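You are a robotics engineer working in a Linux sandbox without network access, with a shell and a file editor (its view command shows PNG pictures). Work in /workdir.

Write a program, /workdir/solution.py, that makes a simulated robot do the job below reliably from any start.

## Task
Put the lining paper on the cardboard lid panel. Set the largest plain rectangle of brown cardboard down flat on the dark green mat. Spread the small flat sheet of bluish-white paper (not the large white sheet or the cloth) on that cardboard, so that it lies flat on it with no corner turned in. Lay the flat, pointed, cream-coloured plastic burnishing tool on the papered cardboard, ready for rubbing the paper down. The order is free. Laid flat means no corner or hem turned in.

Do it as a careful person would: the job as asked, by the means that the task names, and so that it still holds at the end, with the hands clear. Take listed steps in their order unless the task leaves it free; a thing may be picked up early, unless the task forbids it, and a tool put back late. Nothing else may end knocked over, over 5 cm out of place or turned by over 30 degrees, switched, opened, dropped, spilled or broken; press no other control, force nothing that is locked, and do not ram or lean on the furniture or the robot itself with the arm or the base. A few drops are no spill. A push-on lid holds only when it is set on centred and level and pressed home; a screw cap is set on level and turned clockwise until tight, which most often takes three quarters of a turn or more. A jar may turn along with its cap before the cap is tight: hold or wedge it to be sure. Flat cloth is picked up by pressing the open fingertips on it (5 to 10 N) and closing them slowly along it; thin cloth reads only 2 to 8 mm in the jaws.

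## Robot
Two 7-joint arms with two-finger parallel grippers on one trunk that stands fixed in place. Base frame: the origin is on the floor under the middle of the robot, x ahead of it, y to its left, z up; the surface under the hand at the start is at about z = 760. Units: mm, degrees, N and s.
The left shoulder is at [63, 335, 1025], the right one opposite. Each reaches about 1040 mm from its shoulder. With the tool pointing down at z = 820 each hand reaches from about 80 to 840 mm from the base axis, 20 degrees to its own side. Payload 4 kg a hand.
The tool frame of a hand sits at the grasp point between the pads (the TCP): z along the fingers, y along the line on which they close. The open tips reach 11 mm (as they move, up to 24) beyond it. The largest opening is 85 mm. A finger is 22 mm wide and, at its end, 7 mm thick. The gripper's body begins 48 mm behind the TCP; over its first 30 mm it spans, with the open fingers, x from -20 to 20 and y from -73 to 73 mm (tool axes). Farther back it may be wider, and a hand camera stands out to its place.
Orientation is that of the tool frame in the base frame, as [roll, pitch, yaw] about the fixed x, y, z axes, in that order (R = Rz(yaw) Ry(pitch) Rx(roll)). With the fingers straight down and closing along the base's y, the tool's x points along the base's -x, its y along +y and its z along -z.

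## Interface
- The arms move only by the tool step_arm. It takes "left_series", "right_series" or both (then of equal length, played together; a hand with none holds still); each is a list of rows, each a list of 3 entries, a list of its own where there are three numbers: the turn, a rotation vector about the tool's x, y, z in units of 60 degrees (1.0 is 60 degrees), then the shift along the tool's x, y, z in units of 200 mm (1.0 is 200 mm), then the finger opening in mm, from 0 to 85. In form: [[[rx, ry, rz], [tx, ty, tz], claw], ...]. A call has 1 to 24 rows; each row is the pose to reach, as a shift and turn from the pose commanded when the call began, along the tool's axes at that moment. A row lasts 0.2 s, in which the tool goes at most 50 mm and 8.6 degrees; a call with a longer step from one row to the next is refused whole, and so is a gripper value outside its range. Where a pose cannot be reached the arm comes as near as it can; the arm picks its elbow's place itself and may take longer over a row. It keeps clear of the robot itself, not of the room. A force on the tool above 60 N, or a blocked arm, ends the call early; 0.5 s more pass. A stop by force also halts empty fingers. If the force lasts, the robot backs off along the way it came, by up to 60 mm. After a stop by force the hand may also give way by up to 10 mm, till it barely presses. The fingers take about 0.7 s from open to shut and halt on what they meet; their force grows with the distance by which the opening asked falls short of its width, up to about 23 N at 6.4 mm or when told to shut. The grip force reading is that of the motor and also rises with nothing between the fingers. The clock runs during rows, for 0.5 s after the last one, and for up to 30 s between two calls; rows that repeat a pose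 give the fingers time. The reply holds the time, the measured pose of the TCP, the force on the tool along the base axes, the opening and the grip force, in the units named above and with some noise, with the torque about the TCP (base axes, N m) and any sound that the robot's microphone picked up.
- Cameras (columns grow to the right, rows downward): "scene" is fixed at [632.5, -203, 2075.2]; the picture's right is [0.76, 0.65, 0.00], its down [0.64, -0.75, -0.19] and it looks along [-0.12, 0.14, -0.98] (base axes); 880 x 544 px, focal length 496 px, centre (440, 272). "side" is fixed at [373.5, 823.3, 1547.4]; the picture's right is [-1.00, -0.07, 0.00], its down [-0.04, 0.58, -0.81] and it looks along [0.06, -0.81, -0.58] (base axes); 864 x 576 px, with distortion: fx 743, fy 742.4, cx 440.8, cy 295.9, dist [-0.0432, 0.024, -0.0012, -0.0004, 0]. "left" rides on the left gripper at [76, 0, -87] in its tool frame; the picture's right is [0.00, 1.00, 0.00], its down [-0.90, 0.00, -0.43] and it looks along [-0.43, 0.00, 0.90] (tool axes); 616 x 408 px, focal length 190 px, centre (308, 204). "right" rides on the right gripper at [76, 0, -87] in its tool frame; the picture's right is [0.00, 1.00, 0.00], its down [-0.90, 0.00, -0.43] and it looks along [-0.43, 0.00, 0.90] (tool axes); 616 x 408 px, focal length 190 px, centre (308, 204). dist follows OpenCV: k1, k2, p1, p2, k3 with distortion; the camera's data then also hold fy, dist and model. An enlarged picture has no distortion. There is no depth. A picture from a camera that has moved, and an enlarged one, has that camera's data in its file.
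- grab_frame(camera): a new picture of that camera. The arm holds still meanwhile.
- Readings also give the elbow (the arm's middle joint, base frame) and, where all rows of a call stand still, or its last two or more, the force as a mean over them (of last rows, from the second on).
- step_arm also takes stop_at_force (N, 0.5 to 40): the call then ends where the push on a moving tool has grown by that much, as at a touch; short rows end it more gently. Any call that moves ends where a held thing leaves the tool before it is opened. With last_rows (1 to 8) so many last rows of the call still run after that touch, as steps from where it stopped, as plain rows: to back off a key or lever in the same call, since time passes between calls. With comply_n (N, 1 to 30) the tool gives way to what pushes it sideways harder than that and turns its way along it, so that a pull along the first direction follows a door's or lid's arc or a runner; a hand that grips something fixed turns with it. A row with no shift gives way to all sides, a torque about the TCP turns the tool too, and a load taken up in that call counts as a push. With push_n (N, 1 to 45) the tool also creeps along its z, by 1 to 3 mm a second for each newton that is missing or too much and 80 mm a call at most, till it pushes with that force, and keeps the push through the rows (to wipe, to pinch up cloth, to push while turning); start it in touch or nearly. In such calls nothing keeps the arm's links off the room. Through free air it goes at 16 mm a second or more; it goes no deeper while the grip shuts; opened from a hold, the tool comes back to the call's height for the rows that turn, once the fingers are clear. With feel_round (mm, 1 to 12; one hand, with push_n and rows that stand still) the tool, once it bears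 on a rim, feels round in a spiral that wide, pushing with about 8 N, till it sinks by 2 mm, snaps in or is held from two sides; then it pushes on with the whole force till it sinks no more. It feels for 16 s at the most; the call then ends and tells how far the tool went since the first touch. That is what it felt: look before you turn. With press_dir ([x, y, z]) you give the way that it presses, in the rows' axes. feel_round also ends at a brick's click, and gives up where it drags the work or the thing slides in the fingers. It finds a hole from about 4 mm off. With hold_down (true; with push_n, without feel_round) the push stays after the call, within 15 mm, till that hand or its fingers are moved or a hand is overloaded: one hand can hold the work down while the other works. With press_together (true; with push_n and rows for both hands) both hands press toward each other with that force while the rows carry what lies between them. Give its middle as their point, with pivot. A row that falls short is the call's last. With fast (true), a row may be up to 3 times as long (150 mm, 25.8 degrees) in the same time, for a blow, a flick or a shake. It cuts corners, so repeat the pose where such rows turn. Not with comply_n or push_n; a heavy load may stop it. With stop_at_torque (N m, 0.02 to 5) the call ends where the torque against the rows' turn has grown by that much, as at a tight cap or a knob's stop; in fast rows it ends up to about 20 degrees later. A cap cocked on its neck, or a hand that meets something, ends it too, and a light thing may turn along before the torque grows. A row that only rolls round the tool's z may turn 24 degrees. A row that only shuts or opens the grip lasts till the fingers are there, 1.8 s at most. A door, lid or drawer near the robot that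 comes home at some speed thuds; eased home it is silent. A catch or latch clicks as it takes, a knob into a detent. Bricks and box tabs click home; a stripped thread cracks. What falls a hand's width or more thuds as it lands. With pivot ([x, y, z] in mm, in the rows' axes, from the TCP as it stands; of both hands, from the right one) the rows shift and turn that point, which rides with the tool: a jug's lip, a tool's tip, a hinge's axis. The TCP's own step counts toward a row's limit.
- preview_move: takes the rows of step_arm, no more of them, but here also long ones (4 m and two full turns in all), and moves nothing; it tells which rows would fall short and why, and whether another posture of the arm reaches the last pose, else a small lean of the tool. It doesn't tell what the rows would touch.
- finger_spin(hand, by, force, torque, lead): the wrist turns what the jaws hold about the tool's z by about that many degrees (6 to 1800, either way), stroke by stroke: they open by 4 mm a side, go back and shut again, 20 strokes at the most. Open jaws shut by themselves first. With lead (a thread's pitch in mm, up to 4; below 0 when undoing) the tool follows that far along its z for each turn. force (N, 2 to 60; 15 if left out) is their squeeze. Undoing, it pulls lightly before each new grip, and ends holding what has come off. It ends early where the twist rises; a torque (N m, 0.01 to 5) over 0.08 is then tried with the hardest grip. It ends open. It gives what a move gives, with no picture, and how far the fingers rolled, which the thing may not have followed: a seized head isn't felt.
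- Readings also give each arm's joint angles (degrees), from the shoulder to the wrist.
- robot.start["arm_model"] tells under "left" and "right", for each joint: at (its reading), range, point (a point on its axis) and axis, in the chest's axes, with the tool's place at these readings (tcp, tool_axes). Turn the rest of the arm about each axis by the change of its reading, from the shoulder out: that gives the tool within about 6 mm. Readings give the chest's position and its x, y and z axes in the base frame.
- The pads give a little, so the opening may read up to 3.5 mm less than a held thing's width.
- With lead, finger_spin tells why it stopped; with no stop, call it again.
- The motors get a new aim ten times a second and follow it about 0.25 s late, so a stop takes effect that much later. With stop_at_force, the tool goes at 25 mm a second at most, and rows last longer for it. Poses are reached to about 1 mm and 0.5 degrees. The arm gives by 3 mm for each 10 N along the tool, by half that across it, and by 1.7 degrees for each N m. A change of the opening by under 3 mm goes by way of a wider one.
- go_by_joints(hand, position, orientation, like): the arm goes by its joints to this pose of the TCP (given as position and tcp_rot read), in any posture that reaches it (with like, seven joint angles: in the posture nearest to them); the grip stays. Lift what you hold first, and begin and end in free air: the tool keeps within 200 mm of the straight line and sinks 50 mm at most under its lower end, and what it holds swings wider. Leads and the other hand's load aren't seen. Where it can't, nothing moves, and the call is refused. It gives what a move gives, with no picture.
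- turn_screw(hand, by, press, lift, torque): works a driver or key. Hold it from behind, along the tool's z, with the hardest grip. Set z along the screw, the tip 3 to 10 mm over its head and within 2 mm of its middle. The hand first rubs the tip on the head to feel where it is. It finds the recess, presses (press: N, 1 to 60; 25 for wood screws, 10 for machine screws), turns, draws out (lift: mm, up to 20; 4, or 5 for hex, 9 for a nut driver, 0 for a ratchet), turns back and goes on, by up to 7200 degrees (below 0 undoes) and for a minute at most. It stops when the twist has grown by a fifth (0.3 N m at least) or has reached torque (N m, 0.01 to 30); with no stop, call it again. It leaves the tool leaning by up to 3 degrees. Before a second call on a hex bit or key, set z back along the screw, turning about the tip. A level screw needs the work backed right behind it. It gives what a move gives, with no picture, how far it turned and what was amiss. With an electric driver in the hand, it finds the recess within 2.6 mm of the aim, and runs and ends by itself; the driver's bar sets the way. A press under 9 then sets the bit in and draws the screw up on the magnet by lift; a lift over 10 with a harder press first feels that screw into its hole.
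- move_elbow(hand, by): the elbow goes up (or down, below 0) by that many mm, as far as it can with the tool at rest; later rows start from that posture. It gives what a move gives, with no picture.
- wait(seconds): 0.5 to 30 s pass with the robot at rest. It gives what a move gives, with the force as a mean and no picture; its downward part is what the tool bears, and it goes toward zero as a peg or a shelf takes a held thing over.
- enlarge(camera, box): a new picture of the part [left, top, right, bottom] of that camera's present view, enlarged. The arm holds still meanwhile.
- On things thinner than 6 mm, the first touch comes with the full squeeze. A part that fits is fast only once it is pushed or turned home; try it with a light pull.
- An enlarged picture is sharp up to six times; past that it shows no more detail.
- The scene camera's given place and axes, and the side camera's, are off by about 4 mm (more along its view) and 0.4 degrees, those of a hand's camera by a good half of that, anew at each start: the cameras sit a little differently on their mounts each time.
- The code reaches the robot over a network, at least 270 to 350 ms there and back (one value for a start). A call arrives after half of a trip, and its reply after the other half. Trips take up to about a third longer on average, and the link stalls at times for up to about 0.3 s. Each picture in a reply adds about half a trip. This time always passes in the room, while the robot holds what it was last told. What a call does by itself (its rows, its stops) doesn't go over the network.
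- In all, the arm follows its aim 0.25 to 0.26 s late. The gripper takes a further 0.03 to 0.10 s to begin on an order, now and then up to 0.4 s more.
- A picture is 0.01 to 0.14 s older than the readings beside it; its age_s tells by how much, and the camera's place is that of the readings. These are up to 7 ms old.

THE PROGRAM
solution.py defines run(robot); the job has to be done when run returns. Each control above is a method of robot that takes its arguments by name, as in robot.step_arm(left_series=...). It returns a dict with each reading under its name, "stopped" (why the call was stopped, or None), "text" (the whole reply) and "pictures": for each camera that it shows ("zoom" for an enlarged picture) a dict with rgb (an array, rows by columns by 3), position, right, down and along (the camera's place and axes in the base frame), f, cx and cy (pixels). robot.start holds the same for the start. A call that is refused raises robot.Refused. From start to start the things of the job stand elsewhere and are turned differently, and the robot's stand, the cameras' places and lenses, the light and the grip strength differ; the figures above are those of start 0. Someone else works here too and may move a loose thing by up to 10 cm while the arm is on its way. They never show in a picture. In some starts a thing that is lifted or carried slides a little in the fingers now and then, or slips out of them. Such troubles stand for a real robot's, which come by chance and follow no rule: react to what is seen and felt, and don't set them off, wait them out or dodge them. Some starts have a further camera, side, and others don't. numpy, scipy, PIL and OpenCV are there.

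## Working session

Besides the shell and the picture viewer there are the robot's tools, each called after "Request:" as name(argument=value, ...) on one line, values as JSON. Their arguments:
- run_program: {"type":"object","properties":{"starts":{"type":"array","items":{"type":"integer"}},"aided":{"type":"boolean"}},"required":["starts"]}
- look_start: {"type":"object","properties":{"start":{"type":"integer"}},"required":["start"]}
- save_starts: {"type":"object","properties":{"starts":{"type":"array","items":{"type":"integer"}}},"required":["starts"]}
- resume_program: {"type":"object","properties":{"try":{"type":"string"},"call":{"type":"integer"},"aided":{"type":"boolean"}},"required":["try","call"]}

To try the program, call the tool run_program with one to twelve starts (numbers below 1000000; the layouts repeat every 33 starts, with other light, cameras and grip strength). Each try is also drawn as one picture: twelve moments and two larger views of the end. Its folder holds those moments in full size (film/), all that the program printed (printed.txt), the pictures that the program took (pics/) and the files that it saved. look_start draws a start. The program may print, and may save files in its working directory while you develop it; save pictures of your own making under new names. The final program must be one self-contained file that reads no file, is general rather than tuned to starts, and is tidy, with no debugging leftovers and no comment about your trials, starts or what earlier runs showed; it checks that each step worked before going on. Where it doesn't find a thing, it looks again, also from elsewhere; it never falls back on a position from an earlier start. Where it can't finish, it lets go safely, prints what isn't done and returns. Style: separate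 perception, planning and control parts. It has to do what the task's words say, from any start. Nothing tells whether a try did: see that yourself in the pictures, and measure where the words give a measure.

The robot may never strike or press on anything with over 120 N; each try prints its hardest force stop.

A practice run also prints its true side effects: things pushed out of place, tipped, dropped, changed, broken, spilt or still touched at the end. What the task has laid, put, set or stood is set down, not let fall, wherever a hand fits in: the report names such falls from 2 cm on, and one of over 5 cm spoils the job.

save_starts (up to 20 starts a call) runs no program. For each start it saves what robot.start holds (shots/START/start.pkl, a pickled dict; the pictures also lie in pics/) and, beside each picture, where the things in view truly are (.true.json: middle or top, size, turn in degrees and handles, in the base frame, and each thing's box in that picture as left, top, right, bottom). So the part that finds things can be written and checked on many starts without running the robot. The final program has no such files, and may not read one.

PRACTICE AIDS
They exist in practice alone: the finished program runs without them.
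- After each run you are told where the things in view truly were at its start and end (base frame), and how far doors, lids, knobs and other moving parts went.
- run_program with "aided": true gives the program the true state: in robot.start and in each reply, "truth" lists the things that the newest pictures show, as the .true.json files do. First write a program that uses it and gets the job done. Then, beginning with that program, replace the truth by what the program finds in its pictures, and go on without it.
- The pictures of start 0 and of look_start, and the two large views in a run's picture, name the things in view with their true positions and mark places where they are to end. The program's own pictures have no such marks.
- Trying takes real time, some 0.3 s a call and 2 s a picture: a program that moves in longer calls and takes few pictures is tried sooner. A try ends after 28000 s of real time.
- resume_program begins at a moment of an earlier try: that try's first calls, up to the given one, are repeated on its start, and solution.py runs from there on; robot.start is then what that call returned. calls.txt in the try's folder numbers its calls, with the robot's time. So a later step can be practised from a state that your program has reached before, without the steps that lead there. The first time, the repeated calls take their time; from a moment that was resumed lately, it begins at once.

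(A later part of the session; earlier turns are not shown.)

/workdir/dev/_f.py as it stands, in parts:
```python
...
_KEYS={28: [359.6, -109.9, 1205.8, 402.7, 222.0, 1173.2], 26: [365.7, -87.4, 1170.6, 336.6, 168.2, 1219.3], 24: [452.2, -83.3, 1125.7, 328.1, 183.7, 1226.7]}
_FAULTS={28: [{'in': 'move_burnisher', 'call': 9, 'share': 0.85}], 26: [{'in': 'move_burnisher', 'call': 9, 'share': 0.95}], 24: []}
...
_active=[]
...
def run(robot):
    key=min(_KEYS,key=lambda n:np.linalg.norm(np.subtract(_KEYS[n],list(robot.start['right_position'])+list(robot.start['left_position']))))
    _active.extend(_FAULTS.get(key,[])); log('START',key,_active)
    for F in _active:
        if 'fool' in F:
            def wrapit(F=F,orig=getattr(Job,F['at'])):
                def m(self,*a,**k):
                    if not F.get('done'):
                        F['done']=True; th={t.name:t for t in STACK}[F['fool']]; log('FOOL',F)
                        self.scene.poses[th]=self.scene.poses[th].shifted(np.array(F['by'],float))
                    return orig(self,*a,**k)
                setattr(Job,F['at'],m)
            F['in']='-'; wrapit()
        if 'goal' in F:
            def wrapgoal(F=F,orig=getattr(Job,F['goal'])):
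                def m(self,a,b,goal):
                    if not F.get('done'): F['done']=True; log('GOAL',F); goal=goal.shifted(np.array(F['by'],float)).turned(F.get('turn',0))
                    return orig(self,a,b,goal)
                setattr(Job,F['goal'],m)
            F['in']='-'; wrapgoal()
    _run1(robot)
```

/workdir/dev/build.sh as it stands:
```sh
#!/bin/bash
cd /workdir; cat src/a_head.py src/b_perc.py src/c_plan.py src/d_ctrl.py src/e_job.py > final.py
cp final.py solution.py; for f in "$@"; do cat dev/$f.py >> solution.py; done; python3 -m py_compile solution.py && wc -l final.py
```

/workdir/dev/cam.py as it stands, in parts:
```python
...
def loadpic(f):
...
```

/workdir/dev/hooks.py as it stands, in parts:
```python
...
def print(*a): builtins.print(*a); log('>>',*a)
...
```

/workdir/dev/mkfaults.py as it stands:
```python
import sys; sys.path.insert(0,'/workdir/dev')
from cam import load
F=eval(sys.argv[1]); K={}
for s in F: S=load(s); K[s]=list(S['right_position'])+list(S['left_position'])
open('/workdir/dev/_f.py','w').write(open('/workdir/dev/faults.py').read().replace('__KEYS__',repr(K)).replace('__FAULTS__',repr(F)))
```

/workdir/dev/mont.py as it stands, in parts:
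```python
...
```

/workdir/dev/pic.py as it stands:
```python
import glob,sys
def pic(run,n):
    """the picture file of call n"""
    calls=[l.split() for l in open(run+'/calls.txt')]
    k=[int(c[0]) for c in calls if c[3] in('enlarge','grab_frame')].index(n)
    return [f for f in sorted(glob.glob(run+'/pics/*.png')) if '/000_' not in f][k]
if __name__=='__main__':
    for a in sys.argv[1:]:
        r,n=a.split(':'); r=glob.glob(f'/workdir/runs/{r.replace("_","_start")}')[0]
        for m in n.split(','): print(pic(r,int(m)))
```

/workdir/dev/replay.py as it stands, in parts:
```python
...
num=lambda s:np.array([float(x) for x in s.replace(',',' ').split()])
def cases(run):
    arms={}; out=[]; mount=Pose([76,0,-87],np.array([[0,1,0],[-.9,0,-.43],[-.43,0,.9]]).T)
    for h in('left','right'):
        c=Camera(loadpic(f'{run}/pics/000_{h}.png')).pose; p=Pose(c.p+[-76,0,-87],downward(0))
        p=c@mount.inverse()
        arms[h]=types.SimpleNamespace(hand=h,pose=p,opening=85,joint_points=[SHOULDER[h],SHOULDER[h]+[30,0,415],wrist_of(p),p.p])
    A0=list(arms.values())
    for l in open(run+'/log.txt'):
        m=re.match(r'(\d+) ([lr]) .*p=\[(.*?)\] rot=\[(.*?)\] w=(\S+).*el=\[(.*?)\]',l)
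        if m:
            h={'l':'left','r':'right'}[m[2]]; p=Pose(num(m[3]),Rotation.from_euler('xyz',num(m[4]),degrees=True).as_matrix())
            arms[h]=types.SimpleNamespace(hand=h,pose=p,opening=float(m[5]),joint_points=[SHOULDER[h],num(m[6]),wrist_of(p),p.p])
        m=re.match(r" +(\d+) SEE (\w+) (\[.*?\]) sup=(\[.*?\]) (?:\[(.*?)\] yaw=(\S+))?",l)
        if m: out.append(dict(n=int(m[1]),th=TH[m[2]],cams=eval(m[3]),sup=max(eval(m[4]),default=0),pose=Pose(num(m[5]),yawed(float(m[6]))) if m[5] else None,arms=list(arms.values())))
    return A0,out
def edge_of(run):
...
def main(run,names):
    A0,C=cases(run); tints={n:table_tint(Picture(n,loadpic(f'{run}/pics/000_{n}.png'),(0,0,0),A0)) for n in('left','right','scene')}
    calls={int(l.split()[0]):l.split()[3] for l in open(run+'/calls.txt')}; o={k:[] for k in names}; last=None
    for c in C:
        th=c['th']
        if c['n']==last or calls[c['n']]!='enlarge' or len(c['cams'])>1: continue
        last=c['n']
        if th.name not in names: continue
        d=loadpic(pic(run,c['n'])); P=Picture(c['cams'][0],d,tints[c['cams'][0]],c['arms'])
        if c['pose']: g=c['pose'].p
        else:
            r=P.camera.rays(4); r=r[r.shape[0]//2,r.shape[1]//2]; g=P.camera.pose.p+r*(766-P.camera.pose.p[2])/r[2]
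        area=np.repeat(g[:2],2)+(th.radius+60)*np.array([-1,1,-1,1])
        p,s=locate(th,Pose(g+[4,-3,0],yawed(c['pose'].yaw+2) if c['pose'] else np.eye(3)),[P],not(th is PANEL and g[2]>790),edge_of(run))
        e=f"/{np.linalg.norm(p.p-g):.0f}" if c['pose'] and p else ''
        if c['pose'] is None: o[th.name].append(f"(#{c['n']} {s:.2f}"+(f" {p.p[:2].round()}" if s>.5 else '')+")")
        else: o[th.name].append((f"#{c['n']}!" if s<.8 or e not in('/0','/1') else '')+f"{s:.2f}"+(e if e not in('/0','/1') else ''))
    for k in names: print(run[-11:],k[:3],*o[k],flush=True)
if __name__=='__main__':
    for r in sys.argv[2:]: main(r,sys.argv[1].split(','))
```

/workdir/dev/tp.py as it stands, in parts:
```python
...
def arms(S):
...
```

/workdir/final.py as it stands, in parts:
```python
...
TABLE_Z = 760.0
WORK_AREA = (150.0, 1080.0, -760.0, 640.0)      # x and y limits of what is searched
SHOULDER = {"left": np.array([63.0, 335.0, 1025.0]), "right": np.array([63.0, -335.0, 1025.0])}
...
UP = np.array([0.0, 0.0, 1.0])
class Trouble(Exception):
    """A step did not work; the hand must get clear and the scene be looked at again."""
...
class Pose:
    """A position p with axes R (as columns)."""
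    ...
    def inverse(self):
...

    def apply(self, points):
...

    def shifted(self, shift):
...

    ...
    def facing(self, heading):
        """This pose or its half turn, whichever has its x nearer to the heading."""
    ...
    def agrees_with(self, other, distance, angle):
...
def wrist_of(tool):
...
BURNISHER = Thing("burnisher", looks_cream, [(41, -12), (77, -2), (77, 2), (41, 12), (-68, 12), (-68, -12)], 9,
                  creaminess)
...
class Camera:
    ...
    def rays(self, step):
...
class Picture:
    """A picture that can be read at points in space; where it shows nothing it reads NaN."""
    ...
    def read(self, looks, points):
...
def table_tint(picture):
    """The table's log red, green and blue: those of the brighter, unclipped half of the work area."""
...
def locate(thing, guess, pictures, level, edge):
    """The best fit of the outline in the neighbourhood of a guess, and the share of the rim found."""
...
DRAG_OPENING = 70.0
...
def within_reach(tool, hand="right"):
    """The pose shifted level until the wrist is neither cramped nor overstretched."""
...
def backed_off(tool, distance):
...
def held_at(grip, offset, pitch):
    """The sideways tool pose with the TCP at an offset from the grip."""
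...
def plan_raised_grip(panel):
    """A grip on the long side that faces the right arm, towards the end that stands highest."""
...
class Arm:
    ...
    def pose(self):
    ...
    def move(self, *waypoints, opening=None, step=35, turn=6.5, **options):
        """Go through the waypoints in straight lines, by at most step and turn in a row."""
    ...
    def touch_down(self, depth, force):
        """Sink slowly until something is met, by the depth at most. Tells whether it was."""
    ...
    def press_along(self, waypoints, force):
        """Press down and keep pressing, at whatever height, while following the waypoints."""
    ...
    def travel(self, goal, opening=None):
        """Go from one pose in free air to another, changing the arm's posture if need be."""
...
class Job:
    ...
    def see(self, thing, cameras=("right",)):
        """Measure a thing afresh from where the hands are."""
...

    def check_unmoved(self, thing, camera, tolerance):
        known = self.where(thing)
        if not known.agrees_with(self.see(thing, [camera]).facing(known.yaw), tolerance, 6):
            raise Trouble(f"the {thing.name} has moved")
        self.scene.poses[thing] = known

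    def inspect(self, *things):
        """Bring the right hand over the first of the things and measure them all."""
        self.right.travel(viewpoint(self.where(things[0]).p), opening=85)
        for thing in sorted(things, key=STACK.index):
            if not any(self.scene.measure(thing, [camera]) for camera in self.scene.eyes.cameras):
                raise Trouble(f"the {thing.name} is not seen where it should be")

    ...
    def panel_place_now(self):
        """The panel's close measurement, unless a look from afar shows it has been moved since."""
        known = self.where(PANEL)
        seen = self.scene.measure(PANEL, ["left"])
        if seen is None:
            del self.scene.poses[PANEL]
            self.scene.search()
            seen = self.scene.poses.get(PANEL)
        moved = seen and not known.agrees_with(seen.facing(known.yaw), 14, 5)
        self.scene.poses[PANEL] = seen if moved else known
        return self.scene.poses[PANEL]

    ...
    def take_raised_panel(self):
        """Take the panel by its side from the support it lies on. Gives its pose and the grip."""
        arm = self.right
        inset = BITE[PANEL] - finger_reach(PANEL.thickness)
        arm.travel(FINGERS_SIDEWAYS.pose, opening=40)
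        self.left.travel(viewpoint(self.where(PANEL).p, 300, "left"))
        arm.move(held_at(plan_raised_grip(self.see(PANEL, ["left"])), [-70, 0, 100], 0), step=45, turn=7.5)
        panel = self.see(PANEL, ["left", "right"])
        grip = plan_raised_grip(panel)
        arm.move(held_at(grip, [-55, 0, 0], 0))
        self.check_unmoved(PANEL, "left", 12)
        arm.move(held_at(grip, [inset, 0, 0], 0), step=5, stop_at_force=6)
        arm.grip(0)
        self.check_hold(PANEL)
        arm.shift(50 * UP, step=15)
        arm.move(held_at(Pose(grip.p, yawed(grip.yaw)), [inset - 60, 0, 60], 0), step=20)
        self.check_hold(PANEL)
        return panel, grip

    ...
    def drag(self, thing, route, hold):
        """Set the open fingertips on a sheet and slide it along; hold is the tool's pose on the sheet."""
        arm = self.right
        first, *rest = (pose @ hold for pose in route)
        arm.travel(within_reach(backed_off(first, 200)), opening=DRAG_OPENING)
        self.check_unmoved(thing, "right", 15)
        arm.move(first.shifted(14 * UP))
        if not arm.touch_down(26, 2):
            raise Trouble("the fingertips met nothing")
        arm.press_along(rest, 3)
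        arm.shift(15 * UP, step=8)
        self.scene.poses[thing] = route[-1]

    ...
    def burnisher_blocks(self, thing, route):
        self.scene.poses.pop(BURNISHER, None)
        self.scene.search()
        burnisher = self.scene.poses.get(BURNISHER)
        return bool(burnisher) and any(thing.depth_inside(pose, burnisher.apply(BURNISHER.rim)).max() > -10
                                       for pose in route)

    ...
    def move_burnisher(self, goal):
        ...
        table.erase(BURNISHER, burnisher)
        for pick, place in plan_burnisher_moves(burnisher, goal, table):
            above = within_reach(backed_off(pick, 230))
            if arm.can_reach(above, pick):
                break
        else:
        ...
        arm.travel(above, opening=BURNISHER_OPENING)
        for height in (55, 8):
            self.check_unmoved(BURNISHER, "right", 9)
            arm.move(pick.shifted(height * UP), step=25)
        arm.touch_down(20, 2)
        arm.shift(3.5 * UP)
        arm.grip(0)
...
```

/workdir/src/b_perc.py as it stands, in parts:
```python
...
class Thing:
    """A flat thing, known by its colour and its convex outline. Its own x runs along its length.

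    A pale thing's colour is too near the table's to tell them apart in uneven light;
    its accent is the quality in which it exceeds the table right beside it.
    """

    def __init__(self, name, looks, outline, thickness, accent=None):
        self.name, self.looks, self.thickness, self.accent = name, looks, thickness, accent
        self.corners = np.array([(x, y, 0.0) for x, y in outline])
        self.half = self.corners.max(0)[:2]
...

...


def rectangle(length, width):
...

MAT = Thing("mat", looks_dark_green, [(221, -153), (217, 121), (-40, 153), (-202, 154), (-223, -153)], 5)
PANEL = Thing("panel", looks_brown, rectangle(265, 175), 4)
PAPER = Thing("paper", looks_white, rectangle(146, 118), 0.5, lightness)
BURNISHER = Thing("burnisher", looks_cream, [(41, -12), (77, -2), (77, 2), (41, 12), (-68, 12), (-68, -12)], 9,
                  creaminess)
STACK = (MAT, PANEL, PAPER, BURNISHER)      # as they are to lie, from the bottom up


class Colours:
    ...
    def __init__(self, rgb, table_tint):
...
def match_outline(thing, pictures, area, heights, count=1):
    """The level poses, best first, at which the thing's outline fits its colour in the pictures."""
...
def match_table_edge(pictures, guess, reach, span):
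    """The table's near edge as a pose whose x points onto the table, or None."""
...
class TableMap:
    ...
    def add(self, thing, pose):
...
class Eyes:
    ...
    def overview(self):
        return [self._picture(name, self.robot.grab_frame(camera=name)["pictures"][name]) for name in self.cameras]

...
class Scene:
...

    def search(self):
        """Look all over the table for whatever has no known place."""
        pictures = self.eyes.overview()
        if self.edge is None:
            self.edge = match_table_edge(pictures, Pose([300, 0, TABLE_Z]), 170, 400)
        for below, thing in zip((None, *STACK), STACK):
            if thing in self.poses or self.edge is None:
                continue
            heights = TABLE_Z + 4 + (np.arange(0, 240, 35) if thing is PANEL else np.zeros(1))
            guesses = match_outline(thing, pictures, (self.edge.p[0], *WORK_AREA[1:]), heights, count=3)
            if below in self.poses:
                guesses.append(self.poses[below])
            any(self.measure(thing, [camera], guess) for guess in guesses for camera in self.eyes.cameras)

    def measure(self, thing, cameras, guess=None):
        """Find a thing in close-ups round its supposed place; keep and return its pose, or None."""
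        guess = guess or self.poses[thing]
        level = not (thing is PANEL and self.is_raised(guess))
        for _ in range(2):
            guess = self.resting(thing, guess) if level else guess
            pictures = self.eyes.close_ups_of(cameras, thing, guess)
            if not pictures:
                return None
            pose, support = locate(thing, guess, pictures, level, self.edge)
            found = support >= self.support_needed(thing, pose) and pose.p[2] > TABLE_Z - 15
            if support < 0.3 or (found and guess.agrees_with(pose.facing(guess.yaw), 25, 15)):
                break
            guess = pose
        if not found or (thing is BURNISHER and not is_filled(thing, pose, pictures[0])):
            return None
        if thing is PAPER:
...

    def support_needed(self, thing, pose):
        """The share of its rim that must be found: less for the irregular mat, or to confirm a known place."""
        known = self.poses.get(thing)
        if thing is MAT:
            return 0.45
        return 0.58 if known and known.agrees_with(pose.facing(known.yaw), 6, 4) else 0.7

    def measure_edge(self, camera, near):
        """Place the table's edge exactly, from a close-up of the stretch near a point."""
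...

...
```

```bash
cd /workdir && P=runs/018_start83/pics; python3 dev/mont.py /tmp/m.png 3 520 $P/065_right.png $P/066_left.png $P/067_scene.png $P/068_zoom.png $P/069_zoom.png $P/070_zoom.png $P/071_zoom.png $P/012_zoom.png $P/013_zoom.png; cat > /tmp/t.py <<'E'
import sys; sys.path[:0]=['/workdir','/workdir/dev']
from final import *
from cam import loadpic
np.set_printoptions(precision=2,suppress=True)
run='/workdir/runs/018_start83'
edge=Pose([270,0,760])
for n,c in ((68,'right'),(69,'right'),(70,'left'),(71,'left'),(121,'left'),(140,'left')):
    t=table_tint(Picture(c,loadpic(run+f'/pics/000_{c}.png'),(0,0,0),[]))
    P=Picture(c,loadpic(f'{run}/pics/{n:03d}_zoom.png'),t,[])
    r=P.camera.rays(4); r=r[r.shape[0]//2,r.shape[1]//2]; g=P.camera.pose.p+r*(764.5-P.camera.pose.p[2])/r[2]
    p,s=locate(BURNISHER,Pose(g),[P],True,edge); pts=p.apply(BURNISHER.rim*[.9,.6,0])
    print(n,P.camera.pose.p,t,p.p,round(p.yaw,1),round(s,2),np.nanmean(P.read(looks_cream,pts)),np.nanmedian(P.read(lambda c:c.blue,pts)))
E
python3 /tmp/t.py
```

```text
68 [ 563.9  -74.9 1090.9] (np.float32(-0.045458682), np.float32(-0.007699111), np.float32(0.045458682)) [ 708.67 -335.84  764.5 ] 0.0 0.0 0.07423197 -0.59166586
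69 [ 563.9  -74.8 1090.9] (np.float32(-0.045458682), np.float32(-0.007699111), np.float32(0.045458682)) [ 703.67 -348.07  764.5 ] 0.0 0.0 0.035278637 -0.5938474
70 [ 475.8  487.9 1294.5] (np.float32(-0.040284067), np.float32(-0.008810499), np.float32(0.040284067)) [ 723.03 -420.77  764.5 ] 3.2 0.47 0.20196299 0.0064901197
71 [ 475.8  487.9 1294.5] (np.float32(-0.040284067), np.float32(-0.008810499), np.float32(0.040284067)) [ 703.99 -519.65  764.5 ] 101.2 0.71 0.9278447 -0.06876725
121 [ 475.9  487.8 1294.5] (np.float32(-0.040284067), np.float32(-0.008810499), np.float32(0.040284067)) [ 703.58 -520.36  764.5 ] 100.9 0.74 0.9505022 -0.06742155
140 [ 476.3  486.7 1294.5] (np.float32(-0.040284067), np.float32(-0.008810499), np.float32(0.040284067)) [ 309.74 -324.31  764.5 ] -36.5 0.98 1.0 -0.12118243
```

View /tmp/m.png

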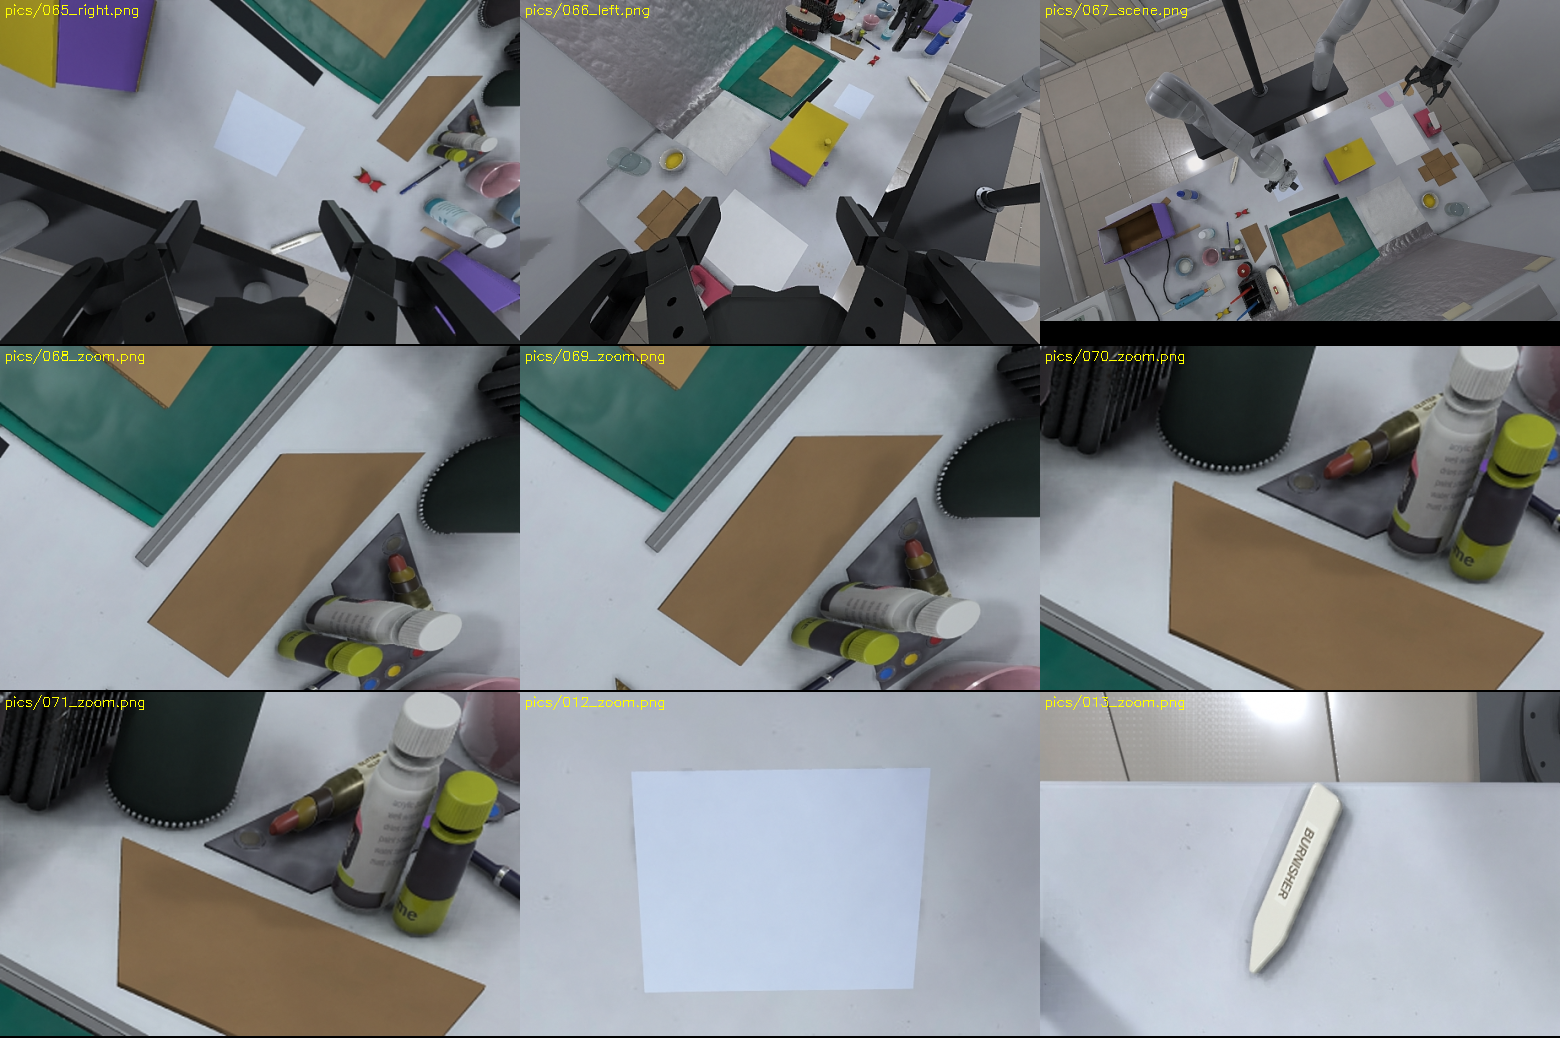

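```bash
cd /workdir && cat > dev/rank.py <<'E'
import sys; sys.path[:0]=['/workdir','/workdir/dev']
from replay import *
def states(run):
    A0,C=cases(run); arms={a.hand:a for a in A0}; S={0:list(arms.values())}; grip=None
    for l in open(run+'/log.txt'):
        m=re.match(r'(\d+) ([lr]) .*p=\[(.*?)\] rot=\[(.*?)\] w=(\S+).*el=\[(.*?)\]',l)
        if m:
            h={'l':'left','r':'right'}[m[2]]; p=Pose(num(m[3]),Rotation.from_euler('xyz',num(m[4]),degrees=True).as_matrix())
            arms[h]=types.SimpleNamespace(hand=h,pose=p,opening=float(m[5]),joint_points=[SHOULDER[h],num(m[6]),wrist_of(p),p.p]); S[int(m[1])]=list(arms.values())
            if 'move_burnisher/grip' in l and grip is None: grip=int(m[1])
    return A0,C,S,grip
def overviews(run):
    A0,C,S,grip=states(run); tints={n:table_tint(Picture(n,loadpic(f'{run}/pics/000_{n}.png'),(0,0,0),A0)) for n in('left','right','scene')}
    truth=[c['pose'] for c in C if c['th'] is BURNISHER and c['pose'] and c['n']<grip][-1]
    calls={int(l.split()[0]):l.split()[3] for l in open(run+'/calls.txt')}; seen=set()
    for n in range(1,grip):
        if calls[n]=='grab_frame' and pic(run,n).endswith('right.png'):
            k=max(k for k in S if k<n)
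            if k in seen or len(seen)>=2: continue
            seen.add(k)
            yield n,truth,[Picture(c,loadpic(pic(run,n+i)),tints[c],S[k]) for i,c in enumerate(('right','left','scene'))]
if __name__=='__main__':
  for run in sys.argv[1:]:
    o=[]; area=(edge_of(run).p[0],*WORK_AREA[1:])
    for n,truth,P in overviews(run):
        r=''
        for views in (P,*zip(P)):
            g=match_outline(BURNISHER,views,area,[764.],3); k=[i for i,p in enumerate(g) if np.linalg.norm(p.p-truth.p)<45]
            r+=str(k[0]) if k else '-'
        o.append(f'#{n}:{r}')
    print(run[-11:],*o,flush=True)
E
export OMP_NUM_THREADS=1; (timeout 550 python3 dev/rank.py runs/014_* runs/016_start{15,16,17,20} > /tmp/a.txt 2>&1 & timeout 550 python3 dev/rank.py runs/015_* runs/016_start{25,27,28} runs/017_start26 > /tmp/b.txt 2>&1; wait); cat /tmp/a.txt /tmp/b.txt
```

```text
014_start33 #1:0000 #43:0--0
014_start34 #1:0000 #45:0-0-
014_start35 #1:0000 #45:0000
014_start36 #1:0000 #45:0-00
014_start37 #1:2000 #45:--10
014_start38 #1:2000 #45:0-0-
014_start39 #1:0000 #45:0000
014_start40 #1:0000 #47:0-00
014_start41 #1:0000 #45:000-
014_start42 #1:0000 #45:000-
014_start43 #1:0000 #44:0000
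014_start44 #1:0000 #45:000-
016_start15 #1:0000 #37:0-0-
016_start16 #1:0000 #37:0--0
016_start17 #1:0000 #36:0--0
016_start20 #1:0000 #51:0-00
015_start45 #1:0000 #49:0-0-
015_start46 #1:0000 #46:0--0
015_start51 #1:0000 #46:000-
015_start52 #1:0000 #48:0-00
015_start54 #1:0000 #48:0000
015_start55 #1:-0-0 #59:0--0
015_start56 #1:0000 #48:0000
015_start57 #1:0000 #46:0-0-
015_start62 #1:0000 #47:0000
015_start63 #1:0000 #46:0--0
015_start64 #1:0000 #49:0-00
015_start65 #1:0000 #50:0-00
016_start25 #1:0000 #48:0--0
016_start27 #1:0000 #46:0000
016_start28 #1:0000 #46:0000
017_start26 #1:0000 #45:000-
```

```bash
cd /workdir && python3 - <<'E'
def sub(f,a,b):
    s=open(f).read(); assert s.count(a)==1,(f,a,s.count(a)); open(f,'w').write(s.replace(a,b))
def block(f,first,nxt,new):
    s=open(f).read(); i=s.index(first); j=s.index(nxt,i); open(f,'w').write(s[:i]+new+s[j:])
P='src/b_perc.py'; J='src/e_job.py'
block(P,'    def search(self):','    def measure(self','''    def search(self):
        """Look all over the table for whatever has no known place."""
        pictures = self.eyes.overview()
        if self.edge is None:
            self.edge = match_table_edge(pictures, Pose([300, 0, TABLE_Z]), 170, 400)
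        for thing in STACK:
            if thing not in self.poses and self.edge is not None:
                any(self.measure(thing, [camera], guess)
                    for guess in self.guesses(thing, pictures) for camera in self.eyes.cameras)

    def guesses(self, thing, pictures):
        """Where a thing may lie: by all cameras together, by each alone, and on what belongs below it."""
        area = (self.edge.p[0], *WORK_AREA[1:])
        heights = TABLE_Z + 4 + (np.arange(0, 240, 35) if thing is PANEL else np.zeros(1))
        tried = []
        for views in (pictures, *zip(pictures)):
            for guess in match_outline(thing, views, area, heights, count=len(views)):
                if all(np.linalg.norm(guess.p - other.p) > 30 for other in tried):
                    tried.append(guess)
                    yield guess
        yield from (self.poses[below] for below in STACK[:STACK.index(thing)][-1:] if below in self.poses)

    def find_again(self, thing, cameras):
        """Measure a thing where it was last seen, or else search for it. Gives its pose, or None."""
        if thing not in self.poses or not any(self.measure(thing, [camera]) for camera in cameras):
            self.poses.pop(thing, None)
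            self.search()
        return self.poses.get(thing)

''')
block(P,'    def support_needed(','    def measure_edge(','''    def support_needed(self, thing, pose):
        """The share of its rim that must be found; a partial view is enough to confirm a known place."""
        known = self.poses.get(thing)
        confirms = known and known.agrees_with(pose.facing(known.yaw), 20, 8)
        return min(thing.support, 0.58) if confirms else thing.support

''')
sub(P,'''    its accent is the quality in which it exceeds the table right beside it.
''','''    its accent is the quality in which it exceeds the table right beside it.
    Its support is the share of its rim that must be seen to tell it from other things.
''')
sub(P,'''    def __init__(self, name, looks, outline, thickness, accent=None):
        self.name, self.looks, self.thickness, self.accent = name, looks, thickness, accent
''','''    def __init__(self, name, looks, outline, thickness, support, accent=None):
        self.name, self.looks, self.thickness, self.support, self.accent = name, looks, thickness, support, accent
''')
block(P,'MAT = Thing(','STACK = ','''MAT = Thing("mat", looks_dark_green, [(221, -153), (217, 121), (-40, 153), (-202, 154), (-223, -153)],
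            thickness=5, support=0.45)
PANEL = Thing("panel", looks_brown, rectangle(265, 175), thickness=4, support=0.7)
PAPER = Thing("paper", looks_white, rectangle(146, 118), thickness=0.5, support=0.7, accent=lightness)
BURNISHER = Thing("burnisher", looks_cream, [(41, -12), (77, -2), (77, 2), (41, 12), (-68, 12), (-68, -12)],
                  thickness=9, support=0.85, accent=creaminess)
''')
block(J,'    def check_unmoved(','    def inspect(','''    def last_look(self, thing, camera, known, tolerance):
        """Measure a thing just before it is touched. If it has moved far, the plan is void."""
        seen = self.see(thing, [camera]).facing(known.yaw)
        if not known.agrees_with(seen, tolerance, 10):
            raise Trouble(f"the {thing.name} has moved")
        return seen

''')
block(J,'''        seen = self.scene.measure(PANEL, ["left"])
''','        self.scene.poses[PANEL] = seen if','''        seen = self.scene.find_again(PANEL, ["left"])
        moved = seen and not known.agrees_with(seen.facing(known.yaw), 22, 5)
''')
sub(J,'''        arm.move(held_at(plan_raised_grip(self.see(PANEL, ["left"])), [-70, 0, 100], 0), step=45, turn=7.5)
''','''        from_left = self.see(PANEL, ["left"])
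        arm.move(held_at(plan_raised_grip(from_left), [-70, 0, 100], 0), step=45, turn=7.5)
''')
sub(J,'''        self.check_unmoved(PANEL, "left", 12)
''','''        self.last_look(PANEL, "left", from_left, 12)
''')
block(J,'        first, *rest = (pose @ hold','        if not arm.touch_down(26','''        arm.travel(within_reach(backed_off(route[0] @ hold, 200)), opening=DRAG_OPENING)
        arm.move((self.last_look(thing, "right", route[0], 25) @ hold).shifted(14 * UP))
''')
sub(J,'arm.press_along(rest, 3)','arm.press_along([pose @ hold for pose in route[1:]], 3)')
sub(J,'''        self.scene.poses.pop(BURNISHER, None)
        self.scene.search()
        burnisher = self.scene.poses.get(BURNISHER)
''','''        burnisher = self.scene.find_again(BURNISHER, self.scene.eyes.cameras)
''')
sub(J,'''        for height in (55, 8):
            self.check_unmoved(BURNISHER, "right", 9)
            arm.move(pick.shifted(height * UP), step=25)
''','''        hold = burnisher.inverse() @ pick
        for height in (55, 8):
            burnisher = self.last_look(BURNISHER, "right", burnisher, 25)
            arm.move((burnisher @ hold).shifted(height * UP), step=25)
''')
E
dev/build.sh hooks; grep -n check_unmoved final.py; awk 'length>118{print FILENAME": "FNR": "length}' final.py
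```

```text
1249 final.py
```

```bash
cd /workdir && python3 dev/mkfaults.py "{0:[{'fool':'paper','at':'bring_to_edge','by':[50,-60,0]},{'fool':'burnisher','at':'move_burnisher','by':[70,60,0]}],3:[{'fool':'panel','at':'take_raised_panel','by':[60,60,0]},{'fool':'panel','at':'panel_place_now','by':[0,80,0]}],28:[{'in':'move_burnisher','call':9,'share':0.7}]}" && python3 - <<'E'
s=open('/workdir/dev/_f.py').read()
s=s.replace("    _active.extend(_FAULTS.get(key,[]))","    key=key if np.linalg.norm(np.subtract(_KEYS[key],list(robot.start['right_position'])+list(robot.start['left_position'])))<2 else None\n    _active.extend(_FAULTS.get(key,[]))")
open('/workdir/dev/_f.py','w').write(s)
E
dev/build.sh hooks _f
```

```text
1249 final.py
```

Request:
run_program(starts=[80,83,55,0,3,28], aided=true)

```text
start 80: the program ran to its end; ended at 244 s after 113 calls; force stops 0; side effects: none; picture: runs/019_start80/film.png
truly, at the start (base frame, mm): lid panel middle [469.0, 280.0, 909.0], turned 0.0 degrees; craft mat middle [779.0, -13.0, 764.0], turned -90.0 degrees; lining paper middle [460.0, -50.0, 760.0]; lid panel top [469.0, 280.0, 911.0], turned 0.0 degrees; burnisher middle [326.0, -201.0, 764.0], turned 67.0 degrees; keepsake box lid middle [497.0, 280.0, 888.0], turned to -0.0 degrees (shut 0.0, open 110.0); keepsake box middle [501.0, 280.0, 822.0], turned -90.0 degrees; keepsake box drawer middle [483.0, 280.0, 782.0], slid to -0.0 (shut 0.0, open 95.0); foam strip middle [614.0, 37.0, 761.0], turned 84.0 degrees
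truly, at the end (base frame, mm): lid panel middle [750.0, -54.0, 767.0], turned -91.0 degrees; craft mat middle [779.0, -13.0, 764.0], turned -90.0 degrees; lining paper middle [740.0, -62.0, 769.0]; lid panel top [750.0, -54.0, 768.0], turned -91.0 degrees; burnisher middle [737.0, -55.0, 773.0], turned -131.0 degrees; foam strip middle [614.0, 37.0, 761.0], turned 84.0 degrees; straightedge middle [696.0, -239.0, 761.0], turned 174.0 degrees; desk pad middle [807.0, -12.0, 768.0], turned -90.0 degrees; cardboard offcut middle [649.0, -309.0, 761.0], turned -90.0 degrees; white paint cap middle [632.0, -379.0, 824.0], turned 130.0 degrees; glitter lid middle [871.0, -280.0, 829.0], turned -90.0 degrees; lime paint cap middle [604.0, -377.0, 806.0], turned 140.0 degrees; paint bottle middle [632.0, -379.0, 793.0], turned 130.0 degrees; bow middle [489.0, -312.0, 765.0], turned -95.0 degrees; trinket box middle [871.0, -274.0, 797.0], turned -90.0 degrees; paint bottle middle [604.0, -377.0, 784.0], turned 140.0 degrees
truly, parts that move: keepsake box lid turns from 0 (shut) to 110 (open) degrees: -0 at the start, -0 to -0 on the way, -0 at the end; keepsake box drawer slides from 0 (shut) to 95 (open) mm: -0 at the start, -0 to -0 on the way, 0 at the end
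Done: the panel is on the mat, the paper on the panel and the burnisher on the paper.

start 83: the program ran to its end; ended at 241 s after 114 calls; force stops 0; side effects: none; picture: runs/019_start83/film.png
truly, at the start (base frame, mm): lid panel middle [519.0, 230.0, 909.0], turned 0.0 degrees; craft mat middle [829.0, -64.0, 764.0], turned -90.0 degrees; lining paper middle [510.0, -100.0, 760.0]; lid panel top [519.0, 230.0, 911.0], turned 0.0 degrees; burnisher middle [317.0, -312.0, 764.0], turned -35.0 degrees; keepsake box lid middle [547.0, 230.0, 888.0], turned to -0.0 degrees (shut 0.0, open 110.0); keepsake box middle [551.0, 230.0, 822.0], turned -90.0 degrees; keepsake box drawer middle [533.0, 230.0, 782.0], slid to -0.0 (shut 0.0, open 95.0); foam strip middle [664.0, -13.0, 761.0], turned 84.0 degrees; bow middle [539.0, -362.0, 765.0], turned -95.0 degrees
truly, at the end (base frame, mm): lid panel middle [814.0, -96.0, 767.0], turned -91.0 degrees; craft mat middle [829.0, -64.0, 764.0], turned -90.0 degrees; lining paper middle [815.0, -92.0, 769.0]; lid panel top [814.0, -96.0, 768.0], turned -91.0 degrees; burnisher middle [810.0, -94.0, 773.0], turned -134.0 degrees; foam strip middle [664.0, -13.0, 761.0], turned 84.0 degrees; desk pad middle [857.0, -63.0, 768.0], turned -90.0 degrees; straightedge middle [746.0, -289.0, 761.0], turned 174.0 degrees; cardboard offcut middle [699.0, -359.0, 761.0], turned -90.0 degrees; glitter lid middle [921.0, -330.0, 829.0], turned -90.0 degrees; white paint cap middle [682.0, -429.0, 824.0], turned 130.0 degrees; trinket box middle [921.0, -325.0, 797.0], turned -90.0 degrees; lime paint cap middle [654.0, -427.0, 806.0], turned 140.0 degrees; paint bottle middle [682.0, -429.0,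 793.0], turned 130.0 degrees; red lid middle [787.0, -444.0, 826.0], turned -90.0 degrees; bow middle [539.0, -362.0, 765.0], turned -95.0 degrees
truly, parts that move: keepsake box lid turns from 0 (shut) to 110 (open) degrees: -0 at the start, -0 to -0 on the way, -0 at the end; keepsake box drawer slides from 0 (shut) to 95 (open) mm: -0 at the start, -0 to -0 on the way, 0 at the end; punch lever turns from 0 (shut) to 26 (open) degrees: -0 at the start, -0 to -0 on the way, -0 at the end
Done: the panel is on the mat, the paper on the panel and the burnisher on the paper.

start 55: the program ran to its end; ended at 256 s after 128 calls; force stops 0; side effects: none; picture: runs/019_start55/film.png
truly, at the start (base frame, mm): lid panel middle [469.0, 230.0, 909.0], turned 0.0 degrees; craft mat middle [779.0, -64.0, 764.0], turned -90.0 degrees; lining paper middle [460.0, -100.0, 760.0]; lid panel top [469.0, 230.0, 911.0], turned 0.0 degrees; burnisher middle [396.0, -558.0, 764.0], turned 72.0 degrees; keepsake box lid middle [497.0, 230.0, 888.0], turned to -0.0 degrees (shut 0.0, open 110.0); keepsake box middle [501.0, 230.0, 822.0], turned -90.0 degrees; keepsake box drawer middle [483.0, 230.0, 782.0], slid to -0.0 (shut 0.0, open 95.0)
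truly, at the end (base frame, mm): lid panel middle [768.0, -106.0, 767.0], turned -86.0 degrees; craft mat middle [779.0, -64.0, 764.0], turned -90.0 degrees; lining paper middle [766.0, -108.0, 769.0]; lid panel top [768.0, -106.0, 768.0], turned -86.0 degrees; burnisher middle [761.0, -113.0, 773.0], turned -127.0 degrees; foam strip middle [614.0, -13.0, 761.0], turned 84.0 degrees; straightedge middle [696.0, -289.0, 761.0], turned 174.0 degrees; desk pad middle [807.0, -63.0, 768.0], turned -90.0 degrees; glitter lid middle [871.0, -330.0, 829.0], turned -90.0 degrees; cardboard offcut middle [649.0, -359.0, 761.0], turned -90.0 degrees; white paint cap middle [632.0, -429.0, 824.0], turned 130.0 degrees; trinket box middle [871.0, -325.0, 797.0], turned -90.0 degrees; lime paint cap middle [604.0, -427.0, 806.0], turned 140.0 degrees; paint bottle middle [632.0, -429.0, 793.0], turned 130.0 degrees; red lid middle [737.0, -444.0, 826.0], turned -90.0 degrees; paint bottle middle [604.0, -427.0, 784.0], turned 140.0 degrees
truly, parts that move: keepsake box lid turns from 0 (shut) to 110 (open) degrees: -0 at the start, -0 to -0 on the way, -0 at the end; keepsake box drawer slides from 0 (shut) to 95 (open) mm: -0 at the start, -0 to -0 on the way, 0 at the end; punch lever turns from 0 (shut) to 26 (open) degrees: -0 at the start, -0 to -0 on the way, -0 at the end
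Done: the panel is on the mat, the paper on the panel and the burnisher on the paper.

start 0: the program ran to its end; ended at 259 s after 138 calls; force stops 0; side effects: none; picture: runs/019_start0/film.png
truly, at the start (base frame, mm): lid panel middle [469.0, 230.0, 909.0], turned 0.0 degrees; craft mat middle [779.0, -64.0, 764.0], turned -90.0 degrees; lining paper middle [460.0, -100.0, 760.0]; lid panel top [469.0, 230.0, 911.0], turned 0.0 degrees; burnisher middle [414.0, -480.0, 764.0], turned -77.0 degrees; keepsake box lid middle [497.0, 230.0, 888.0], turned to -0.0 degrees (shut 0.0, open 110.0); keepsake box middle [501.0, 230.0, 822.0], turned -90.0 degrees; keepsake box drawer middle [483.0, 230.0, 782.0], slid to -0.0 (shut 0.0, open 95.0)
truly, at the end (base frame, mm): lid panel middle [763.0, -103.0, 767.0], turned -90.0 degrees; craft mat middle [779.0, -64.0, 764.0], turned -90.0 degrees; lining paper middle [766.0, -107.0, 769.0]; lid panel top [763.0, -103.0, 768.0], turned -90.0 degrees; burnisher middle [771.0, -102.0, 773.0], turned 49.0 degrees; foam strip middle [614.0, -13.0, 761.0], turned 84.0 degrees; straightedge middle [696.0, -289.0, 761.0], turned 174.0 degrees; desk pad middle [807.0, -63.0, 768.0], turned -90.0 degrees; cardboard offcut middle [649.0, -359.0, 761.0], turned -90.0 degrees; glitter lid middle [871.0, -330.0, 829.0], turned -90.0 degrees; white paint cap middle [632.0, -429.0, 824.0], turned 130.0 degrees; trinket box middle [871.0, -325.0, 797.0], turned -90.0 degrees; lime paint cap middle [604.0, -427.0, 806.0], turned 140.0 degrees; paint bottle middle [632.0, -429.0, 793.0], turned 130.0 degrees; red lid middle [737.0, -444.0, 826.0], turned -90.0 degrees; paint bottle middle [604.0,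 -427.0, 784.0], turned 140.0 degrees
truly, parts that move: keepsake box lid turns from 0 (shut) to 110 (open) degrees: -0 at the start, -0 to -0 on the way, -0 at the end; keepsake box drawer slides from 0 (shut) to 95 (open) mm: -0 at the start, -0 to -0 on the way, 0 at the end; punch lever turns from 0 (shut) to 26 (open) degrees: -0 at the start, -0 to -0 on the way, -0 at the end
Trouble: the paper has moved.
Done: the panel is on the mat, the paper on the panel and the burnisher on the paper.

start 3: the program ran to its end; ended at 233 s after 116 calls; force stops 0; side effects: none; picture: runs/019_start3/film.png
truly, at the start (base frame, mm): lid panel middle [519.0, 280.0, 909.0], turned 0.0 degrees; craft mat middle [829.0, -14.0, 764.0], turned -90.0 degrees; lining paper middle [510.0, -50.0, 760.0]; lid panel top [519.0, 280.0, 911.0], turned 0.0 degrees; burnisher middle [381.0, -340.0, 764.0], turned -33.0 degrees; keepsake box lid middle [547.0, 280.0, 888.0], turned to -0.0 degrees (shut 0.0, open 110.0); keepsake box middle [551.0, 280.0, 822.0], turned -90.0 degrees
truly, at the end (base frame, mm): lid panel middle [804.0, -60.0, 767.0], turned -90.0 degrees; craft mat middle [829.0, -14.0, 764.0], turned -90.0 degrees; lining paper middle [802.0, -56.0, 769.0]; lid panel top [804.0, -60.0, 768.0], turned -90.0 degrees; burnisher middle [801.0, -58.0, 773.0], turned -132.0 degrees; foam strip middle [664.0, 37.0, 761.0], turned 84.0 degrees; straightedge middle [746.0, -239.0, 761.0], turned 174.0 degrees; desk pad middle [857.0, -13.0, 768.0], turned -90.0 degrees; cardboard offcut middle [699.0, -309.0, 761.0], turned -90.0 degrees; glitter lid middle [921.0, -280.0, 829.0], turned -90.0 degrees; white paint cap middle [682.0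, -379.0, 824.0], turned 130.0 degrees; lime paint cap middle [654.0, -377.0, 806.0], turned 140.0 degrees; trinket box middle [921.0, -275.0, 797.0], turned -90.0 degrees; paint bottle middle [682.0, -379.0, 793.0], turned 130.0 degrees; red lid middle [787.0, -394.0, 826.0], turned -90.0 degrees; bow middle [539.0, -312.0, 765.0], turned -95.0 degrees
truly, parts that move: keepsake box lid turns from 0 (shut) to 110 (open) degrees: -0 at the start, -0 to -0 on the way, -0 at the end; keepsake box drawer slides from 0 (shut) to 95 (open) mm: -0 at the start, -0 to -0 on the way, 0 at the end
Done: the panel is on the mat, the paper on the panel and the burnisher on the paper.

start 28: the program ran to its end; ended at 266 s after 140 calls; force stops 0; side effects: none; picture: runs/019_start28/film.png
truly, at the start (base frame, mm): lid panel middle [469.0, 180.0, 909.0], turned 0.0 degrees; craft mat middle [779.0, -114.0, 764.0], turned -90.0 degrees; lining paper middle [460.0, -150.0, 760.0]; lid panel top [469.0, 180.0, 911.0], turned 0.0 degrees; burnisher middle [426.0, -312.0, 764.0], turned -79.0 degrees; keepsake box lid middle [497.0, 180.0, 888.0], turned to -0.0 degrees (shut 0.0, open 110.0); keepsake box middle [501.0, 180.0, 822.0], turned -90.0 degrees; keepsake box drawer middle [483.0, 180.0, 782.0], slid to -0.0 (shut 0.0, open 95.0)
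truly, at the end (base frame, mm): lid panel middle [754.0, -165.0, 767.0], turned -91.0 degrees; craft mat middle [779.0, -114.0, 764.0], turned -90.0 degrees; lining paper middle [755.0, -172.0, 769.0]; lid panel top [754.0, -165.0, 768.0], turned -91.0 degrees; burnisher middle [756.0, -169.0, 773.0], turned 48.0 degrees; foam strip middle [614.0, -63.0, 761.0], turned 84.0 degrees; straightedge middle [696.0, -339.0, 761.0], turned 174.0 degrees; desk pad middle [807.0, -113.0, 768.0], turned -90.0 degrees; cardboard offcut middle [649.0, -409.0, 761.0], turned -90.0 degrees; glitter lid middle [871.0, -380.0, 829.0], turned -90.0 degrees; white paint cap middle [632.0, -479.0, 824.0], turned 130.0 degrees; lime paint cap middle [604.0, -477.0, 806.0], turned 140.0 degrees; trinket box middle [871.0, -375.0, 797.0], turned -90.0 degrees; paint bottle middle [632.0, -479.0, 793.0], turned 130.0 degrees; red lid middle [737.0, -494.0, 826.0], turned -90.0 degrees; bow middle [489.0, -412.0, 765.0], turned -95.0 degrees
truly, parts that move: keepsake box lid turns from 0 (shut) to 110 (open) degrees: -0 at the start, -0 to -0 on the way, -0 at the end; keepsake box drawer slides from 0 (shut) to 95 (open) mm: -0 at the start, -0 to -0 on the way, 0 at the end; punch lever turns from 0 (shut) to 26 (open) degrees: -0 at the start, -0 to -0 on the way, -0 at the end
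Trouble: the right hand was stopped: stopped in row 3 (right hand): what was held has left the fingers.
Done: the panel is on the mat, the paper on the panel and the burnisher on the paper.
```

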